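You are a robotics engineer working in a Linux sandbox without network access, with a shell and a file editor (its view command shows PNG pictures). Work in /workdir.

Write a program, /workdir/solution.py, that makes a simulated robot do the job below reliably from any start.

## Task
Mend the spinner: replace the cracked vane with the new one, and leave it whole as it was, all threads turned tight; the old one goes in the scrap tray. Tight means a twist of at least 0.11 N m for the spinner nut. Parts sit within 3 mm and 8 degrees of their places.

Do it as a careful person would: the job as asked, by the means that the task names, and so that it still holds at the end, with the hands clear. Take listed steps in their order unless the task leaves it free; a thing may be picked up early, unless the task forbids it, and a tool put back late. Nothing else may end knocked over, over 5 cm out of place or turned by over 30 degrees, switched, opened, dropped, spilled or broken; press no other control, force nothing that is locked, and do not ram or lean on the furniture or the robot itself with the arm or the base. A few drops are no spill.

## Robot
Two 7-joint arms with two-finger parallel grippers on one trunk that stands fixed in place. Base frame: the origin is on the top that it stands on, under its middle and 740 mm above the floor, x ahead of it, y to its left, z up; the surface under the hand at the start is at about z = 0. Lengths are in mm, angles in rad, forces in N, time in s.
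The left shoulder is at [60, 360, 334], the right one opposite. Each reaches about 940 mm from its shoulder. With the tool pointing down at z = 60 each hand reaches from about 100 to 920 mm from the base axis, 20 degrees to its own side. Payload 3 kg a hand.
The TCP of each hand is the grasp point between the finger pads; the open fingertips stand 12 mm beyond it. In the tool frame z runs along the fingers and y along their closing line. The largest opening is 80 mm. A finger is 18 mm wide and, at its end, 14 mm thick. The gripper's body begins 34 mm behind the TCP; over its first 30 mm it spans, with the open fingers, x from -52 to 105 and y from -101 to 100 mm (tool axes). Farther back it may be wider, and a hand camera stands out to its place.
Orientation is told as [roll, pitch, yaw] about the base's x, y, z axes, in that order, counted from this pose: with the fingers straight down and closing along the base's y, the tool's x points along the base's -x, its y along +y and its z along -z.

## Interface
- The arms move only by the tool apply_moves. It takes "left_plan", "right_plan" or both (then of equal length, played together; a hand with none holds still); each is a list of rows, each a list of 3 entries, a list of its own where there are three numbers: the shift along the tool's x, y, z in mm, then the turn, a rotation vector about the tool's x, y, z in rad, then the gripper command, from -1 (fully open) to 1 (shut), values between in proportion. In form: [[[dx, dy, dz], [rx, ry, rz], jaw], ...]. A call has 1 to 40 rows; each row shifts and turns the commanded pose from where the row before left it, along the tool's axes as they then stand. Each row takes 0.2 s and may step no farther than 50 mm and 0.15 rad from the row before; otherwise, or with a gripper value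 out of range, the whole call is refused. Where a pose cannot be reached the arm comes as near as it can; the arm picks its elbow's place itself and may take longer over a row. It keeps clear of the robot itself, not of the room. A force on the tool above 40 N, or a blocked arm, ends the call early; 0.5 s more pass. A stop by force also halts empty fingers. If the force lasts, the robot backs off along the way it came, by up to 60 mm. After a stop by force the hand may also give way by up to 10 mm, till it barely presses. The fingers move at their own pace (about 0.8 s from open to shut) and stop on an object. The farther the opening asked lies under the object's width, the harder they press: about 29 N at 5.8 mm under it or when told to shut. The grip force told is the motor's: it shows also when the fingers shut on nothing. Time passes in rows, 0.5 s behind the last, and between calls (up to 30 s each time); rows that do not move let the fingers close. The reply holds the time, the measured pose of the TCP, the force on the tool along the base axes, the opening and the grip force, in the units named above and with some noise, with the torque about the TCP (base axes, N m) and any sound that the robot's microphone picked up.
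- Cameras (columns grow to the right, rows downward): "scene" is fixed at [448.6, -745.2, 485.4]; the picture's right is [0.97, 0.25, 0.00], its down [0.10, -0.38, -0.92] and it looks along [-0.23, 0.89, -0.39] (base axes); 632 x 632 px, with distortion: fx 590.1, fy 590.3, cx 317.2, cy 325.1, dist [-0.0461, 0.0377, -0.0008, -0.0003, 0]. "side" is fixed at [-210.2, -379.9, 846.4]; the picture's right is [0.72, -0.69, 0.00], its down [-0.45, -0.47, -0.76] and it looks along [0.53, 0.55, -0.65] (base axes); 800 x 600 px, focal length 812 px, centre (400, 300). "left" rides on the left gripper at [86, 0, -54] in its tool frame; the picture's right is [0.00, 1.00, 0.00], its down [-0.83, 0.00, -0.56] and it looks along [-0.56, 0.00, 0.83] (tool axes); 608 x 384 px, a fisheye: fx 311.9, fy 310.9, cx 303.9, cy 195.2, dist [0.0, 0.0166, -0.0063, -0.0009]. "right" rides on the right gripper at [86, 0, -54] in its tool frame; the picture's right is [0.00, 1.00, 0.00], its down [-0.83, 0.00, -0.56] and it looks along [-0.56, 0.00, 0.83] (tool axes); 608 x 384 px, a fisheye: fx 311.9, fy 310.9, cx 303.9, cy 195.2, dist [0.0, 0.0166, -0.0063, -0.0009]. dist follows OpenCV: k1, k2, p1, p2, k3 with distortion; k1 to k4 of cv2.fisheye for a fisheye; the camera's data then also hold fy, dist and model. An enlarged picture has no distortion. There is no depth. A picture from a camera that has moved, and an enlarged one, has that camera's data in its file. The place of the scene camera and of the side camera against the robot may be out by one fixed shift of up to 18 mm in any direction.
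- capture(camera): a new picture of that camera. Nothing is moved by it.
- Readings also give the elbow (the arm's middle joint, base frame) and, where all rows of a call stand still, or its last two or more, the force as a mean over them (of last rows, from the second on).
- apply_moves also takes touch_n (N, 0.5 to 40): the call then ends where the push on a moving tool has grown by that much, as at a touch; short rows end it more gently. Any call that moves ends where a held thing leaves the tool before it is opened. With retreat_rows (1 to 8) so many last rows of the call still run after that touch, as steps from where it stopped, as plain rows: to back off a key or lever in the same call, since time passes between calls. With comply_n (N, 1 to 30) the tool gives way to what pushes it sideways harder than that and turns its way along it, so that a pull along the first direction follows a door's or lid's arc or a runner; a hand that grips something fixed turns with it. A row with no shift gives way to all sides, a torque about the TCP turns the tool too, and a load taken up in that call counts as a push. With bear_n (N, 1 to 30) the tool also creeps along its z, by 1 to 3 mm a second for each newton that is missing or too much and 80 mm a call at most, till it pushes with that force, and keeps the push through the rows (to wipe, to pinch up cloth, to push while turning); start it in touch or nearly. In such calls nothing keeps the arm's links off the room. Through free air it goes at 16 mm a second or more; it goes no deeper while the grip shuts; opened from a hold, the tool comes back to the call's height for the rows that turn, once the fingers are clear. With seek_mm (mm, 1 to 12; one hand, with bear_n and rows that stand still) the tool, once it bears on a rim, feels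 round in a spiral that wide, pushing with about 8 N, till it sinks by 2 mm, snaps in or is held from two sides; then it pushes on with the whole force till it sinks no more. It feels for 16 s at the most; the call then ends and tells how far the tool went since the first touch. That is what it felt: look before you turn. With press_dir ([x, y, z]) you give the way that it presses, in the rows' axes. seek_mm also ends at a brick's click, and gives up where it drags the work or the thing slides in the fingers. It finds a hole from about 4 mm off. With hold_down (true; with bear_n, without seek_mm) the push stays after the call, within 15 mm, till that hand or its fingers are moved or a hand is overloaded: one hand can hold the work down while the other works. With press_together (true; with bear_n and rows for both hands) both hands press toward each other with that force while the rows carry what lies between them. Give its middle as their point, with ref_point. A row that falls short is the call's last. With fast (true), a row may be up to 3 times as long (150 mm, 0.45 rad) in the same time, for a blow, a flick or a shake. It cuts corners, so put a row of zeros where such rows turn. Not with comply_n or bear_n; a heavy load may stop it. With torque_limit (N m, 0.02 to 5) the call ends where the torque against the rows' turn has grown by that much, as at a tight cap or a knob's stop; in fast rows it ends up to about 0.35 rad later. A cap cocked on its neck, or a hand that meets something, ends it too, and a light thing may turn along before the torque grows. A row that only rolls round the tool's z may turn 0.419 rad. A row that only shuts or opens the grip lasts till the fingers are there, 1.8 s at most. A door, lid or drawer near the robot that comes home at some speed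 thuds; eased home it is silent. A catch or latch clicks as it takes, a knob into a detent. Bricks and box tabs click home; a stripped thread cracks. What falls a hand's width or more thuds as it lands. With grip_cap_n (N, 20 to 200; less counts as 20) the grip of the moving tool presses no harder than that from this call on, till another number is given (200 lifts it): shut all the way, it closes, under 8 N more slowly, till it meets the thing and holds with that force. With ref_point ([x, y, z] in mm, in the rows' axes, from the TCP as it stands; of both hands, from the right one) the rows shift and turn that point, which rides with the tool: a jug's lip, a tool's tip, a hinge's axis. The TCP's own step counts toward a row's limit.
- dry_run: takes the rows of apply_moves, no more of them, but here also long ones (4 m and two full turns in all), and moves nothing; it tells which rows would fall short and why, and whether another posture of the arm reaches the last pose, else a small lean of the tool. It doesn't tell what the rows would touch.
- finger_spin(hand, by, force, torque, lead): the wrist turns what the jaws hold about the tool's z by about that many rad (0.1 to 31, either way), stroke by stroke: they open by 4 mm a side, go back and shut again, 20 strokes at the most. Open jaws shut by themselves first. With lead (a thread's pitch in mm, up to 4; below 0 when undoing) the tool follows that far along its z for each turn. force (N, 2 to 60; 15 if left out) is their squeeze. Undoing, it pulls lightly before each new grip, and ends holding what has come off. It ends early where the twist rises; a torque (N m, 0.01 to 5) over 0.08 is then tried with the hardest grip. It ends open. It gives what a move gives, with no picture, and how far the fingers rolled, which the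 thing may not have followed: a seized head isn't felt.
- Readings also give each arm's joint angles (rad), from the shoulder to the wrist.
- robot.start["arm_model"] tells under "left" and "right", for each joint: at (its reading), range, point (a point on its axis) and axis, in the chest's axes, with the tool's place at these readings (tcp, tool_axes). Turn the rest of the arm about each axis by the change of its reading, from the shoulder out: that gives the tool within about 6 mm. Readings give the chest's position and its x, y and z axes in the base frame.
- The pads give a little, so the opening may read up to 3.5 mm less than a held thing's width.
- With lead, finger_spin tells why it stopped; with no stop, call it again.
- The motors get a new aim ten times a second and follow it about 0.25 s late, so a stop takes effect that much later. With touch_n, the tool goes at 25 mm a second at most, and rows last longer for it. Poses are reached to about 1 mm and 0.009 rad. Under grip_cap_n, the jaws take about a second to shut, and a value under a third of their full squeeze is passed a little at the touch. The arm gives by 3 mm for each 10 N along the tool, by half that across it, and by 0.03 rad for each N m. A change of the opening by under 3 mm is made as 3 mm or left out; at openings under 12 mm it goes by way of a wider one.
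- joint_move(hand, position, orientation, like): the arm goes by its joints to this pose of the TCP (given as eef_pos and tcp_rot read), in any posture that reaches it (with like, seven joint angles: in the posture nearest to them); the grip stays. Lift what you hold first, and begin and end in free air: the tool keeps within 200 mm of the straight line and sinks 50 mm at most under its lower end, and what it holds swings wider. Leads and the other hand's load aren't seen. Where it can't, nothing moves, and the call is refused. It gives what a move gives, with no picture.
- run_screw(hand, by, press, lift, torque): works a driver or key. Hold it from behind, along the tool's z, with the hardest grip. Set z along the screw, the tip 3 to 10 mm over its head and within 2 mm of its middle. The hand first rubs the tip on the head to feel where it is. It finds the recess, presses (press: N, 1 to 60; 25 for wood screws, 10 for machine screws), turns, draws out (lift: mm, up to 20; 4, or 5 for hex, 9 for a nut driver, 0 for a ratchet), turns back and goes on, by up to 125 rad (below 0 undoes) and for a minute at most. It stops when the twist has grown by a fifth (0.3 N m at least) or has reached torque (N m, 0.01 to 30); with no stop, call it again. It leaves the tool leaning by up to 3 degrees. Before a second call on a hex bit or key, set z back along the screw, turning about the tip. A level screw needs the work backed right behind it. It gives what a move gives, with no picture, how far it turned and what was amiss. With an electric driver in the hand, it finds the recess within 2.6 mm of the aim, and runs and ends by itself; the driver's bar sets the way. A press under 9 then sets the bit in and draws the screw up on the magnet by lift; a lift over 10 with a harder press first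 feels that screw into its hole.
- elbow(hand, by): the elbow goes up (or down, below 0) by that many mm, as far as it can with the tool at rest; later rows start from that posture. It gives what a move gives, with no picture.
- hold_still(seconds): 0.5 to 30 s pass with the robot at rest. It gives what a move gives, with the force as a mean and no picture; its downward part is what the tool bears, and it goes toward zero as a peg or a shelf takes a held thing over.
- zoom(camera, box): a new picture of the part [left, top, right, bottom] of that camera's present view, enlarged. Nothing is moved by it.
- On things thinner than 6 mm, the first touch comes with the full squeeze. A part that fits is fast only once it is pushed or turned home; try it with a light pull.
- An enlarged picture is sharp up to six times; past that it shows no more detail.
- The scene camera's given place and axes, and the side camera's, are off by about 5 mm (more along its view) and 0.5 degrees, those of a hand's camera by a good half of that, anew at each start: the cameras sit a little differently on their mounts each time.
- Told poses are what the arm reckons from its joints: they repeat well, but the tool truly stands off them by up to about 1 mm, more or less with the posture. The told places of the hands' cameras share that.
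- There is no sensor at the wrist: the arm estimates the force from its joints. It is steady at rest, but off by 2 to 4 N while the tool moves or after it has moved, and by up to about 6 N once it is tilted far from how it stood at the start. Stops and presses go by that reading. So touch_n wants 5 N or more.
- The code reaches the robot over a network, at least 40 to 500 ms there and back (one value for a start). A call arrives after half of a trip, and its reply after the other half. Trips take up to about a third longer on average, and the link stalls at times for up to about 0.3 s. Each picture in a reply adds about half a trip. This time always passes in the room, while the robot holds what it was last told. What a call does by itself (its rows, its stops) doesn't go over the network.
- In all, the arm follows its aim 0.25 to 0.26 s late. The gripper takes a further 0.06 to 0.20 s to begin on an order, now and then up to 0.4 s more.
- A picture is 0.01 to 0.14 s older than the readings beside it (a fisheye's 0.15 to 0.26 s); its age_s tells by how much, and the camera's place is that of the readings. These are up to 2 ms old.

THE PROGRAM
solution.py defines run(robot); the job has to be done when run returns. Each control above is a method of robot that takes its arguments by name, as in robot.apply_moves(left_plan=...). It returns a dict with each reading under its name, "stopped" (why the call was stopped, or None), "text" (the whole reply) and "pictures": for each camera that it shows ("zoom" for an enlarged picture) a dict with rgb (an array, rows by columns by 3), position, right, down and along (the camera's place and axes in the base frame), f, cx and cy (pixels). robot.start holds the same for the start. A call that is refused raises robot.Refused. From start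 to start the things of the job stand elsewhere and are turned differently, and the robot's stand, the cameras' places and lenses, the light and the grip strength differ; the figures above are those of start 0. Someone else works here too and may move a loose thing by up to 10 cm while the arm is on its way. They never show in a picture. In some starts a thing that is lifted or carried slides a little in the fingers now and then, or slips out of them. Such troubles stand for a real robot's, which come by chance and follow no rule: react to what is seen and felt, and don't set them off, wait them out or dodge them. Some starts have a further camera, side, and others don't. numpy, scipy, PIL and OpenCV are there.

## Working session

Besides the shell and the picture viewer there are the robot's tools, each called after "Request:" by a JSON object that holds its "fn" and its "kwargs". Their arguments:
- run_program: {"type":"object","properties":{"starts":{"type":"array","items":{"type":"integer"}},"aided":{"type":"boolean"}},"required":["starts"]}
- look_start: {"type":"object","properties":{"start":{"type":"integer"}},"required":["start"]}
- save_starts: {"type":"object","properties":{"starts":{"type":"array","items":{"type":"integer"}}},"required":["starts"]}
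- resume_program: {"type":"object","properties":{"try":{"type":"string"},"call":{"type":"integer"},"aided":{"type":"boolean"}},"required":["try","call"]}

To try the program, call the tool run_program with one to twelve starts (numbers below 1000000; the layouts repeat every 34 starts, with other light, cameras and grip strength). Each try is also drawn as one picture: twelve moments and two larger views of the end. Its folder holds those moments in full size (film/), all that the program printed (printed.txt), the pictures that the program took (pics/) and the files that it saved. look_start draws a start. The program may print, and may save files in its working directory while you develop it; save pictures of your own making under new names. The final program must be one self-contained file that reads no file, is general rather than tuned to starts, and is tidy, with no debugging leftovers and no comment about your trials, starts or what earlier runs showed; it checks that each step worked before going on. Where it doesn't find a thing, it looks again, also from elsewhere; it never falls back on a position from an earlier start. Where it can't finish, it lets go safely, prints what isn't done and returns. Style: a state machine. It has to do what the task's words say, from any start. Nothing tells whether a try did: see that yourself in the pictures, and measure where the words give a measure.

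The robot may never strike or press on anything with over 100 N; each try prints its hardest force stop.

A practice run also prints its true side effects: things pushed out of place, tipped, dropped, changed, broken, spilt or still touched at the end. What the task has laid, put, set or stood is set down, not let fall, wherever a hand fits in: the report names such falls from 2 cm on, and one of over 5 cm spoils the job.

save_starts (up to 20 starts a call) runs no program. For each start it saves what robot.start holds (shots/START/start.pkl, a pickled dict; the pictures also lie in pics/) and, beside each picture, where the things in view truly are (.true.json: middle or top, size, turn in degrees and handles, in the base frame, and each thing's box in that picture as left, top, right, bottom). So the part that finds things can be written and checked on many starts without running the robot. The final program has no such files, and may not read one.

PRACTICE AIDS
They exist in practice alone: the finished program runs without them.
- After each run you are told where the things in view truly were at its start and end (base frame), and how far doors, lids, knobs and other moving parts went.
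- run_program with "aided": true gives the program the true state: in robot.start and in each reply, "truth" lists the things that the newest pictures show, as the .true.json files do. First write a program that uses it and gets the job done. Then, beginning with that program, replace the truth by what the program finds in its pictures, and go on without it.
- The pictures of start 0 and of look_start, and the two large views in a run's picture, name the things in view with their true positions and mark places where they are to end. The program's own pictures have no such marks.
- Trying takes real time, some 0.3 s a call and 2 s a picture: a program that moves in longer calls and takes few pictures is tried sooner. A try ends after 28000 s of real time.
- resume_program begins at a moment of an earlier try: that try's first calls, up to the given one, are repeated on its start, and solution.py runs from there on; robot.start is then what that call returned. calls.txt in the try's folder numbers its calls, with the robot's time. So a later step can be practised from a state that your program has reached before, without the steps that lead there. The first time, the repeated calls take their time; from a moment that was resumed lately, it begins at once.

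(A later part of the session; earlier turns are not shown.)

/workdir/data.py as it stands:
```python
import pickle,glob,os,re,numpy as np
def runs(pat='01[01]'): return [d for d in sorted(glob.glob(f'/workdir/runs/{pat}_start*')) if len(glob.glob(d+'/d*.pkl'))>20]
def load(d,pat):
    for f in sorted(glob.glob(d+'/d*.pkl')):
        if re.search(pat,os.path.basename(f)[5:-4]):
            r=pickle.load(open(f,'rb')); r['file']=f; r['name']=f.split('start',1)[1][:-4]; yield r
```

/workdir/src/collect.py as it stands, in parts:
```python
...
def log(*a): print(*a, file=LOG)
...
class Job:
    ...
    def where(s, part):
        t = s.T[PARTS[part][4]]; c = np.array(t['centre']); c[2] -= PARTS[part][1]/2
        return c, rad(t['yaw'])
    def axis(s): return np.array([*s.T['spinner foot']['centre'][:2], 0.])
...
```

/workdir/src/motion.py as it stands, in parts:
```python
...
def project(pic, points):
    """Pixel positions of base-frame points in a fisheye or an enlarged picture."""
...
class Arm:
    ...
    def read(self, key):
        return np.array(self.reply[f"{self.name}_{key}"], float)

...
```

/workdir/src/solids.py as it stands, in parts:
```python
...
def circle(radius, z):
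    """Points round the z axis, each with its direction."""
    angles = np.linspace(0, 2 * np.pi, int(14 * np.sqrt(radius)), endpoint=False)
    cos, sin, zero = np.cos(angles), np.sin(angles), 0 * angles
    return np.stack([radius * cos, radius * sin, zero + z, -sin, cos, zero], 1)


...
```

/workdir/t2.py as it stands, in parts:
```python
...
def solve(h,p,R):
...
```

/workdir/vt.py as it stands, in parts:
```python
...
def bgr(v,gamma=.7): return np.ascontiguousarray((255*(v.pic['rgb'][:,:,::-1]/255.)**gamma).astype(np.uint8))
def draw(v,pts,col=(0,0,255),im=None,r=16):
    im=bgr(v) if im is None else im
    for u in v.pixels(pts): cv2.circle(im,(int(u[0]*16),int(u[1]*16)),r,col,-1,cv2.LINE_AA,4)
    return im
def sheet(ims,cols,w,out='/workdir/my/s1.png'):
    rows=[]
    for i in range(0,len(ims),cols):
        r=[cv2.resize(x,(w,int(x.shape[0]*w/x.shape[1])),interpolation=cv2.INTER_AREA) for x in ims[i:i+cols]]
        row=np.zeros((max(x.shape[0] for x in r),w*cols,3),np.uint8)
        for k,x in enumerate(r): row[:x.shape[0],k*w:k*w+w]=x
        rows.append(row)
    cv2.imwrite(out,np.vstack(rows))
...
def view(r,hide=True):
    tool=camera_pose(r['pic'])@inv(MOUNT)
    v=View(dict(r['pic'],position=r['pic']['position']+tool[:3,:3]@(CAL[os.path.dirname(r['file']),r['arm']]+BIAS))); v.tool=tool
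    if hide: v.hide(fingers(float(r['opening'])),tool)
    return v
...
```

```bash
cd /workdir && cat > /tmp/p.py <<'E'
exec(open('/workdir/vt.py').read())
s=pickle.load(open('shots/0/start.pkl','rb'))
ims=[]
for cam in ('scene','side'):
    pic=s['pictures'][cam]; im=np.ascontiguousarray(pic['rgb'][:,:,::-1])
    for z in range(0,800,50):
        for u in project(pic,circle(15,z)[:,:3]): cv2.circle(im,(int(u[0]),int(u[1])),0,(0,255,255),-1)
    ims.append(im)
d='/workdir/runs/010_start12'
for r in list(load(d,'^survey|^full_nut|^full_beside_nut'))[1:]:
    v=view(r); im=bgr(v)
    for z in range(0,500,50): draw(v,circle(15,z)[:,:3],(0,255,255),im,8)
    ims.append(im)
sheet(ims[:4],2,760)
E
rm -f my/s1.png; python3 /tmp/p.py
```

```text
(no output)
```

View /workdir/my/s1.png

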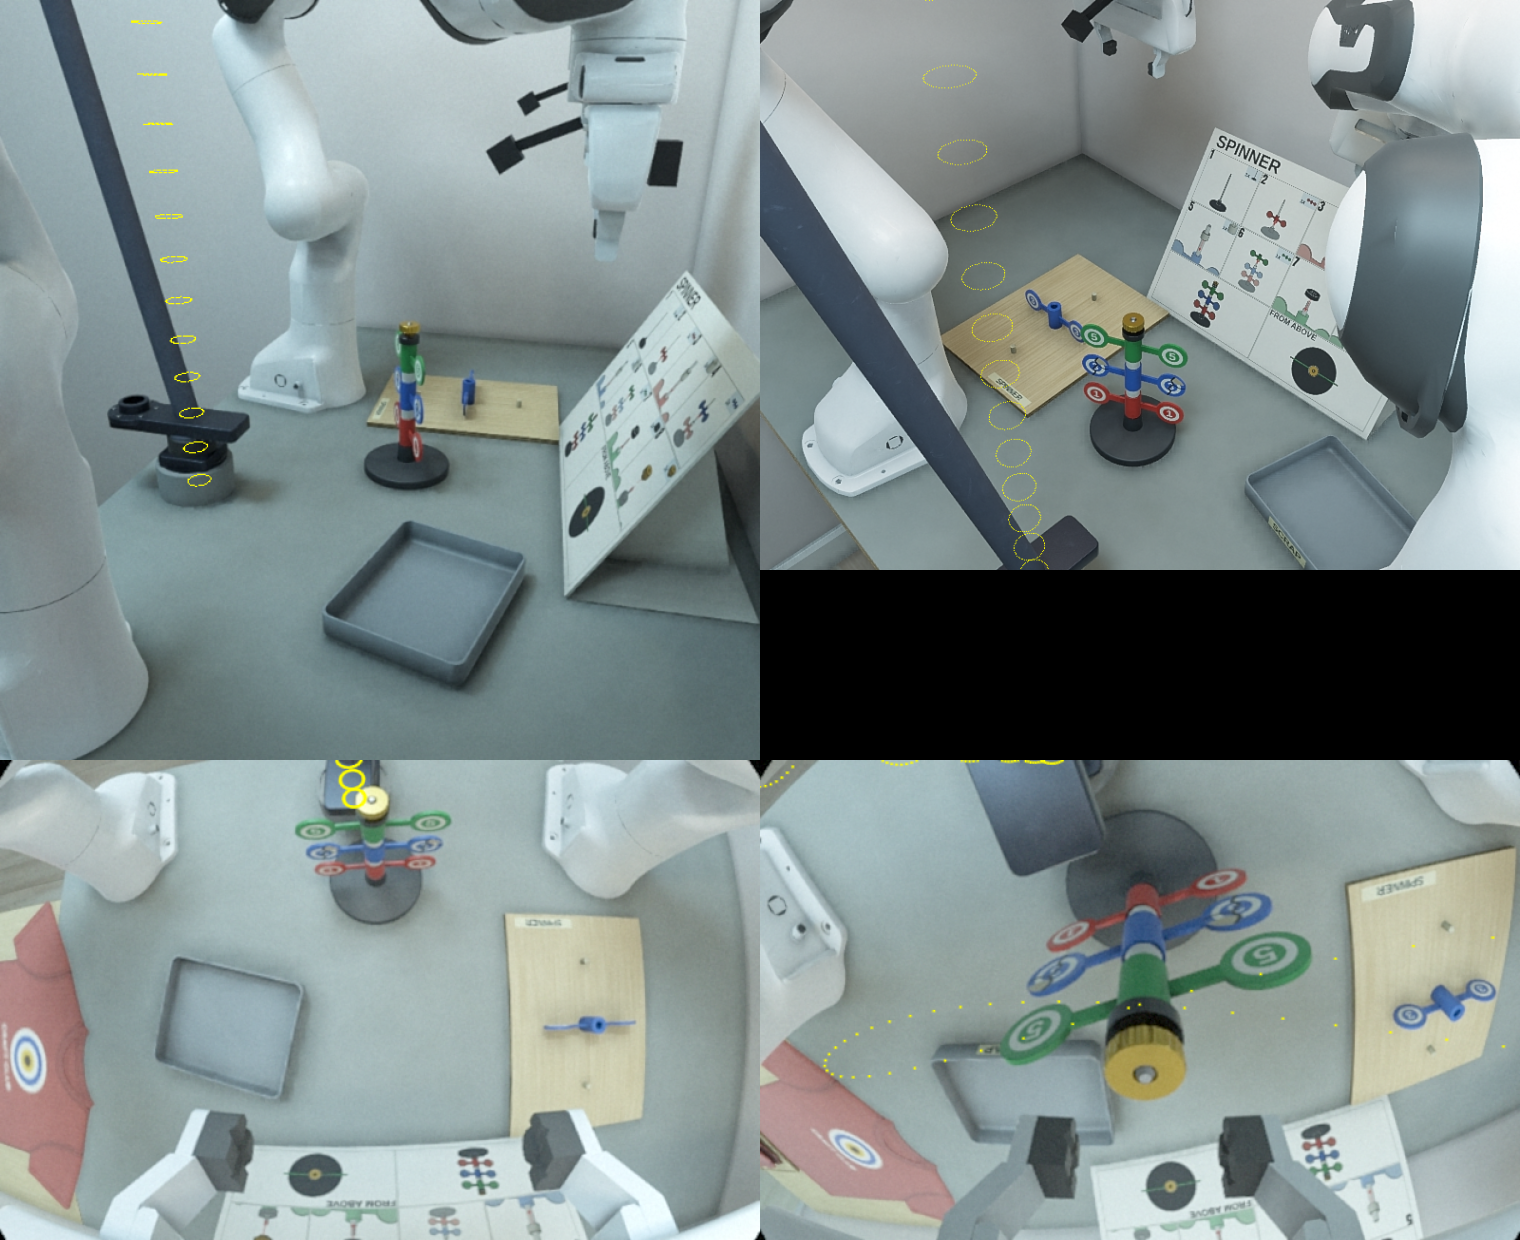

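```bash
cd /workdir && mkdir -p old && cp -r src old/src1 && cp vt.py old/ && df -h . | tail -1 && python3 - <<'E'
import json,glob,numpy as np,collections
N=collections.defaultdict(list)
for s in range(24):
    T={}
    for f in glob.glob(f'shots/{s}/pics/*.true.json'):
        for t in json.load(open(f))['things']: T[t['name']]=t
    for n,t in T.items(): N[n].append((s,t.get('centre',t.get('top')),t.get('size')))
for n,v in N.items():
    c=np.array([x[1] for x in v]); print(n,len(v),c.min(0),c.max(0),v[0][2])
E
cat > src/a_geometry.py <<'E'
"""Mend the spinner: swap its cracked vane for the new one and screw the nut tight again.

Lengths are in mm and angles in rad. A pose is a 4 x 4 matrix, and a hold is the pose of a part in
the tool's frame. A stance is how the tool stands: x, y, z, the heading toward which the hand leans,
and how far it leans. Things are found by laying their models over the pictures of the hand cameras.
"""
import copy

import cv2
import numpy as np
from numpy.linalg import inv, norm
from scipy.spatial.transform import Rotation

UP = np.array([0.0, 0.0, 1.0])
rad = np.radians


class Trouble(Exception):
    """A step did not go as it should."""


# ---------------------------------------------------------------- geometry

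def wrap(angle, period=2 * np.pi):
    return (angle + period / 2) % period - period / 2


def heading(yaw):
    return np.array([np.cos(yaw), np.sin(yaw), 0.0])


def frame(place=(0, 0, 0), axes=np.eye(3)):
    pose = np.eye(4)
    pose[:3, :3], pose[:3, 3] = axes, place
    return pose


def turned(turn, place=(0, 0, 0)):
    return frame(place, Rotation.from_rotvec(turn).as_matrix())


def yaw_of(pose):
    return np.arctan2(pose[1, 0], pose[0, 0])


def carry(pose, points):
    return np.asarray(points, float) @ pose[:3, :3].T + pose[:3, 3]


def tool_pose(stance, roll=0.0):
    axes = Rotation.from_euler("xyz", [roll, stance[4], stance[3]]).as_matrix()
    return frame(stance[:3], axes * [-1, 1, -1])


def at_height(stance, z):
    return np.r_[stance[:2], z, stance[3:]]


def lattice(spans, grain):
    """Points `grain` apart that fill the box which reaches that far along each axis."""
    counts = np.ceil(np.divide(spans, grain)).astype(int)
    return grain * (np.indices(2 * counts + 1).reshape(len(counts), -1).T - counts)


def shifts(spans, grain, axes=np.eye(3)):
    return [frame(shift) for shift in lattice(spans, grain) @ axes.T]


def turns(pivot, axis, degrees):
    return [turned(angle * axis, pivot) @ frame(-pivot) for angle in rad(degrees)]


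def spun(pose, degrees):
    """The pose turned about the vertical by each of these angles."""
    return [turn @ pose for turn in turns(pose[:3, 3], UP, degrees)]


def segment(start, end):
    """Points along a line, each with its direction."""
    way = np.subtract(end, start, dtype=float)
    count = int(np.ceil(2 * np.sqrt(norm(way))))
    shares = (np.arange(count)[:, None] + 0.5) / count
    return np.hstack([start + shares * way, np.tile(way / norm(way), (count, 1))])


def circle(radius, z):
    """Points round the z axis, each with its direction."""
    angles = np.linspace(0, 2 * np.pi, int(14 * np.sqrt(radius)), endpoint=False)
    cos, sin, zero = np.cos(angles), np.sin(angles), 0 * angles
    return np.stack([radius * cos, radius * sin, zero + z, -sin, cos, zero], 1)


class Tube:
    """A cylinder along z with bevelled ends and, if wanted, a countersunk bore."""

    def __init__(self, radius, bottom, top, bevel=0.0, bore=0.0, sink=0.0, pose=np.eye(4)):
        self.radius, self.bottom, self.top = radius, bottom, top
        self.bevel, self.bore, self.sink, self.pose = bevel, bore, sink, pose
        heights = np.linspace(bottom, top, 2 + int(top - bottom) // 40)
        self.skin = np.vstack([circle(radius, z)[:, :3] for z in heights])

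    def distance(self, points):
        r, z = np.hypot(points[..., 0], points[..., 1]), points[..., 2]
        ends, wall = np.maximum(self.bottom - z, z - self.top), r - self.radius
        gaps = [ends, wall, 0.707 * (ends + wall + self.bevel)]
        if self.bore:
            gaps += [self.bore - r, 0.707 * (ends + self.bore - r + self.sink)]
        return np.max(gaps, 0)

    def edges(self, eye):
        rims = {(self.radius, self.bevel), (self.radius - self.bevel, 0)}
        if self.bore:
            rims |= {(self.bore, self.sink), (self.bore + self.sink, 0)}
        lines = [circle(r, z) for r, depth in sorted(rims) for z in (self.bottom + depth, self.top - depth)]
        if norm(eye[:2]) > self.radius:
            spread = np.arccos(self.radius / norm(eye[:2]))
            for angle in np.arctan2(eye[1], eye[0]) + spread * np.array([-1, 1]):
                flank = self.radius * heading(angle)
                lines.append(segment(flank + self.bottom * UP, flank + self.top * UP))
        return np.vstack(lines)


class Box:
    def __init__(self, xs, ys, zs, pose=np.eye(4)):
        self.low, self.high = np.sort([xs, ys, zs]).T.astype(float)
        self.pose = pose
        corners = np.array([np.where(pick, self.high, self.low) for pick in np.ndindex(2, 2, 2)])
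        self.lines = np.vstack([segment(corners[i], corners[i + bit])
                                for i in range(8) for bit in (1, 2, 4) if not i & bit])
        self.skin = np.vstack([corners, self.lines[:, :3]])

    def distance(self, points):
        return np.maximum(self.low - points, points - self.high).max(-1)

    def edges(self, eye):
        return self.lines


class Shape:
    """A rigid group of tubes and boxes."""

    def __init__(self, *solids):
        self.solids = solids
        self.skin = np.vstack([carry(solid.pose, solid.skin) for solid in solids])

    def __add__(self, other):
        return Shape(*self.solids, *other.solids)

    def at(self, pose):
        solids = [copy.copy(solid) for solid in self.solids]
        for solid in solids:
            solid.pose = pose @ solid.pose
        return Shape(*solids)

    def distance(self, points):
        return np.min([solid.distance(carry(inv(solid.pose), points)) for solid in self.solids], 0)

    def gap(self, other):
        return min(self.distance(other.skin).min(), other.distance(self.skin).min())

    def outline(self, eye):
        """Points and directions of the edges that can be seen from the eye."""
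        lines = [(solid.pose, solid.edges(carry(inv(solid.pose), eye))) for solid in self.solids]
        points = np.vstack([carry(pose, line[:, :3]) for pose, line in lines])
        tangents = np.vstack([line[:, 3:] @ pose[:3, :3].T for pose, line in lines])
        rays = (eye - points) / norm(eye - points, axis=1)[:, None]
        steps = np.r_[0.3, 0.6, 1.0, 1.5, 2:20, 20:70:2]
        shown = self.distance(points + steps[:, None, None] * rays).min(0) > -0.04
        return points[shown], tangents[shown]


class Sketch:
    """Straight edges that are always in sight."""

    def __init__(self, ends):
        self.lines = np.vstack([segment(start, end) for start, end in ends])

    def outline(self, eye):
        return self.lines[:, :3], self.lines[:, 3:]
E
cat > src/b_models.py <<'E'


# ---------------------------------------------------------------- models

SIDES = (-1, 1)
TIP_HEIGHT = 217.0
NUT_SEAT, NUT_FREE = 201.0, 206.5  # the nut's underside when it is home, and when it has left the thread
LEAD = 1.0
SAFE_HEIGHT = 290.0  # up here the tool and what it holds pass over everything

VANE = Shape(Tube(10.75, 0, 40, 0.3, 5, 1),
             *[Box((10.5 * side, 34 * side), (-1.5, 1.5), (15.5, 24.5)) for side in SIDES],
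             *[Tube(19, -1.6, 1.6, pose=turned((np.pi / 2, 0, 0), (52 * side, 0, 20))) for side in SIDES])
HUB_TOP = Shape(Tube(10.75, 36, 40, 0.3, 5, 1))
SPACER = Shape(Tube(8.75, 0, 14, 0.3, 5, 1))
WASHER = Shape(Tube(13.75, 0, 9, 0.4, 5, 1))
NUT = Shape(Tube(12.8, 5, 14, 0.4, 3.35, 0.8), Tube(7, 0, 5, 0, 3.35))
FOOT = Shape(Tube(60, 0, 12))
TIP = Shape(Tube(4.25, 190, 201, 1), Tube(3, 199, TIP_HEIGHT, 1.1))
TIP_FACE = Shape(Tube(1.9, TIP_HEIGHT - 0.1, TIP_HEIGHT))
MAST = Shape(Tube(14, 0, TIP_HEIGHT), Box((-71, 71), (-3, 3), (0, 190)))
BOARD = Shape(Box((-150, 150), (-110, 110), (0, 9)))
PEGS = Shape(*[Tube(4, 9, 23, pose=frame((x, 0, 0))) for x in (-85, 0, 85)])
TRAY = Shape(*[Box((-95, 95), (72 * side, 75 * side), (0, 30)) for side in SIDES],
             *[Box((92 * side, 95 * side), (-75, 75), (0, 30)) for side in SIDES])
TRAY_FLOOR = Shape(Box((-92, 92), (-72, 72), (0, 4)))
SLOPE = turned((0, rad(-57), 0))
LEAFLET = Shape(Box((0, 315), (-210, 210), (-3, 0), SLOPE))
LEAFLET_HEM = Shape(Box((0, 40), (-210, 210), (-3, 0), SLOPE))
LEAFLET_STAND = Shape(Box((-8, 320), (-218, 218), (-200, 8), SLOPE))
TRUNK = Shape(Box((-80, 80), (-45, 45), (0, 115)), Box((-120, 10), (-30, 30), (0, 260)),
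              *[Tube(85, 0, 260, pose=frame((60, 360 * side, 0))) for side in SIDES])
WALLS = Shape(Box((690, 790), (-600, 600), (0, 600)), Box((0, 700), (555, 655), (0, 600)))
HAND_BODY = Shape(Box((-52, 0), (-17, 17), (-80, -40)), Box((78, 108), (-16, 16), (-80, -46)), Tube(55, -270, -90))
PAD_EDGES = Sketch(np.array(edge) * (1, side, 1) for side in SIDES for edge in (
    [(9.3, 42, 9.05), (9.3, 47, 9.05)], [(9.3, 48.4, 5.65), (9.3, 48.4, -4.35)],
    [(7.3, 47.6, -5.35), (-8.3, 47.6, -5.35)], [(-9.1, 46.5, -5.35), (-9.1, 41, -5.35)]))

# Weights for the logarithms of red, green and blue that make a thing stand out from the bench.
BLUE, GREEN, RED = (-2, 0, 2), (-1.2, 2.4, -1.2), (2, -1, -1)
BRASS, BLACK, WHITE = (1, 0.6, -1.6), (-0.5, -0.5, -0.5), (0, 0, 3.5)
WOOD, PAPER, SHADE = (2, 1, -3), (1.3, 1.3, 1.3), (-1, -1, -1)


def gripper(opening):
    """The fingers at that opening and the palm, in the tool's frame."""
    solids = [Box((-22, 22), (y, y + 34), (-64, -34)) for y in range(-102, 100, 34)]
    for side in SIDES:
        pad = side * opening / 2
        link = turned((rad(24) * side, 0, 0), (0, pad + 7.5 * side, -7))
        solids += [Box((-9.3, 9.3), (pad + 0.5 * side, pad + 14 * side), (-7.5, 9.5)),
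                   Box((-10, 10), (-side, 12 * side), (-36, 3), link)]
    return Shape(*solids)
E
cat > src/c_view.py <<'E'


# ---------------------------------------------------------------- pictures

def camera_pose(pic):
    return frame(pic["position"], np.transpose([pic["right"], pic["down"], pic["along"]]))


class View:
    """A fisheye or an enlarged picture, with a mask of the pixels that may show what is looked for."""

    def __init__(self, pic):
        self.pic, self.eye = pic, pic["position"]
        self.log = np.log(pic["rgb"].astype(np.float32) + 12)
        self.clear = np.ones(self.log.shape[:2], np.float32)

    def pixels(self, points):
        pic, rays = self.pic, points - self.eye
        x, y, z = rays @ pic["right"], rays @ pic["down"], rays @ pic["along"]
        if pic.get("model") == "fisheye":
            r = np.hypot(x, y) + 1e-9
            angle = np.minimum(np.arctan2(r, z), 1.6)
            scale = angle * np.polyval([*pic["dist"][::-1], 1.0], angle ** 2) / r
        else:
            scale = 1 / np.maximum(z, 1e-3)
        return np.stack([pic["cx"] + pic["f"] * x * scale, pic["cy"] + pic.get("fy", pic["f"]) * y * scale], -1)

    def scale(self, points):
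        """Pixels for each millimetre there."""
        return self.pic["f"] / np.median(norm(points - self.eye, axis=-1))

    @staticmethod
    def sample(image, pixels):
        pixels = pixels.astype(np.float32)
        return cv2.remap(image, pixels[..., 0], pixels[..., 1], cv2.INTER_LINEAR)

    def silhouette(self, shape, pose):
        mask = np.zeros(self.clear.shape, np.uint8)
        for solid in shape.solids:
            points = carry(pose @ solid.pose, solid.skin)
            points = points[(points - self.eye) @ self.pic["along"] > 0.1 * norm(points - self.eye, axis=1)]
            if len(points):
                cv2.fillConvexPoly(mask, cv2.convexHull(np.int32(8 * self.pixels(points))), 1, shift=3)
        return mask

    def hide(self, shape, pose=np.eye(4)):
        self.clear[self.silhouette(shape, pose) > 0] = 0

    def overhead(self, centre, size, grain):
        """The picture as it falls on the level plane through `centre`, `grain` mm to a pixel."""
        steps = grain * np.arange(-size, size + 1)
        xs, ys = np.meshgrid(steps, -steps)
        pixels = self.pixels(centre + np.dstack([xs, ys, 0 * xs]))
        smooth = cv2.GaussianBlur(self.pic["rgb"], (0, 0), max(0.3, 0.4 * grain * self.scale(centre)))
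        x, y, z = (self.eye - centre) / grain
        top = View(dict(rgb=self.sample(smooth, pixels), position=self.eye, f=z, cx=size + x, cy=size - y,
                        right=heading(0), down=heading(-np.pi / 2), along=-UP))
        top.clear = np.float32(self.sample(self.clear, pixels) > 0.99)
        return top

    def evidence(self, hue, window):
        """1 where a pixel stands out from its surroundings by that hue, -1 where not, 0 where hidden."""
        level = self.log @ np.float32(hue)
        level -= np.median(level[self.clear > 0]) if self.clear.any() else 0
        coded = np.uint8(np.clip(128 + 40 * level * self.clear, 0, 255))
        around = (cv2.medianBlur(coded, min(window | 1, 255)).astype(np.float32) - 128) / 40
        return np.clip(2 * (level - around) - 1, -1, 1) * self.clear

    def search(self, shape, hue, poses, span, grain, count=1):
        """Shift poses, which stand at one place, by up to `span` to where silhouette and colour fit best.

        Gives the best few as pairs of a score (up to 1) and a pose."""
        middle = poses[0][:3, 3] + UP * min(shape.skin[:, 2].mean(), 20)
        extent = norm(shape.skin, axis=1).max()
        reach, play = int(1.6 * extent / grain) + 4, int(span / grain)
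        top = self.overhead(middle, reach + play, grain)
        evidence = top.evidence(hue, 4 * reach)
        margin = cv2.getStructuringElement(cv2.MORPH_ELLIPSE, (2 * int(max(0.15 * extent, 4) / grain) + 3,) * 2)
        scores, window = [], slice(play, play + 2 * reach + 1)
        for pose in poses:
            inside = top.silhouette(shape, pose)[window, window]
            around = cv2.dilate(inside, margin) - inside
            template = np.float32(inside / max(inside.sum(), 1) - around / max(around.sum(), 1)) / 2
            scores.append(cv2.matchTemplate(evidence, template, cv2.TM_CCORR))
        best, which, found = np.max(scores, 0), np.argmax(scores, 0), []
        for _ in range(count):
            row, column = np.unravel_index(best.argmax(), best.shape)
            shift = grain * np.array([column - play, play - row, 0])
            found.append((best[row, column], frame(shift) @ poses[which[row, column]]))
            cv2.circle(best, (int(column), int(row)), reach // 2, -1, -1)
        return found

    def outline(self, shape, pose):
        """The edges of a shape that this picture can show, and the directions across them in it."""
        points, tangents = shape.outline(carry(inv(pose), self.eye))
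        pixels = self.pixels(carry(pose, points))
        along = self.pixels(carry(pose, points + 0.1 * tangents)) - pixels
        shown = self.sample(self.clear, pixels[None])[0] > 0.99
        return points[shown], (along[:, ::-1] * [1, -1] / (norm(along, axis=1)[:, None] + 1e-9))[shown]

    def jumps(self, pixels, normals, blur):
        """How much the colour changes across these pixels."""
        image = cv2.GaussianBlur(self.log, (0, 0), blur)
        ahead, behind = self.sample(image, pixels + blur * normals), self.sample(image, pixels - blur * normals)
        return np.sqrt(((ahead - behind) ** 2).mean(-1)) * (np.minimum(ahead, behind).min(-1) > 2.4)

    def best_of(self, shape, pose, moves, grain, faint=0.1):
        """The pose after that one of the moves, about `grain` apart, which lays its outline best on edges."""
        local, normals = self.outline(shape, pose)
        if len(local) < 10:
            return pose
        points = carry(pose, local)
        pixels = self.pixels(np.array([carry(move, points) for move in moves]))
        jumps = self.jumps(pixels, normals, max(0.7, 0.5 * grain * self.scale(points)))
        return moves[np.argmax((jumps / (jumps + faint)).mean(1))] @ pose

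    def refine(self, shape, pose, slack, reaches=(1.0, 0.7, 0.5, 0.4, 0.3, 0.25), faint=0.1):
        """Draw a pose on till its outline lies on edges, which are sought within ever shorter reaches.

        `slack` tells how far it is expected to shift and to turn, along and about its own axes.
        Gives the pose and the share of its outline that lies on an edge."""
        slack, moved, offsets = np.array(slack, float), np.zeros(6), np.linspace(-1.5, 1.5, 31)
        for reach in reaches:
            local, normals = self.outline(shape, pose)
            if len(local) < 10:
                return pose, 0.0
            pixels = self.pixels(carry(pose, local))
            width = max(reach * self.scale(carry(pose, local)), 1.0)
            jumps = self.jumps(pixels + width * offsets[:, None, None] * normals, normals, max(0.7, width / 4))
            peaks = (jumps >= np.roll(jumps, 1, 0)) & (jumps >= np.roll(jumps, -1, 0)) & (jumps > faint / 3)
            votes = peaks * jumps / (jumps + faint) * np.exp(-offsets[:, None] ** 2)
            misses, weights = width * offsets[votes.argmax(0)], votes.max(0) ** 2
            nudged = [carry(pose @ turned(way[3:], way[:3]), local) for way in np.diag(0.01 * slack)]
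            slopes = ((self.pixels(np.array(nudged)) - pixels) * normals).sum(-1) / 0.01
            weighted = slopes * weights / (0.7 * width) ** 2
            step = np.linalg.solve(weighted @ slopes.T + np.eye(6), weighted @ misses - moved)
            moved += step
            pose = pose @ turned(slack[3:] * step[3:], slack[:3] * step[:3])
        return pose, np.mean(weights > 0.1)
E
```

```text
/dev/vda        252G  4.0G   78G   5% /
spinner foot 24 [126.  -6. 108.] [353. 124. 108.] [120.0, 120.0, 217.0]
red vane 24 [126.  -6.  62.] [353. 124.  62.] [142.0, 21.0, 40.0]
vane spacer 24 [126.  -6. 143.] [353. 124. 143.] [18.0, 17.0, 14.0]
new vane 24 [296. 268.  29.] [342. 396.  29.] [142.0, 21.0, 40.0]
green vane 24 [126.  -6. 170.] [353. 124. 170.] [142.0, 21.0, 40.0]
thrust washer 24 [126.  -6. 194.] [353. 124. 194.] [28.0, 27.0, 9.0]
spinner nut 24 [126.  -6. 208.] [353. 124. 208.] [26.0, 25.0, 14.0]
cracked vane 24 [126.  -6. 116.] [353. 124. 116.] [142.0, 21.0, 40.0]
scrap 24 [ 290. -235.    4.] [ 349. -153.    4.] [184.0, 144.0]
spinner leaflet 24 [545.  13. 133.] [574. 103. 133.] [420.0, 193.0, 265.0]
scrap tray 8 [ 306. -235.   15.] [ 347. -153.   15.] [190.0, 150.0, 30.0]
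vane board 10 [306. 278.  12.] [341. 396.  12.] [220.0, 300.0, 23.0]
```

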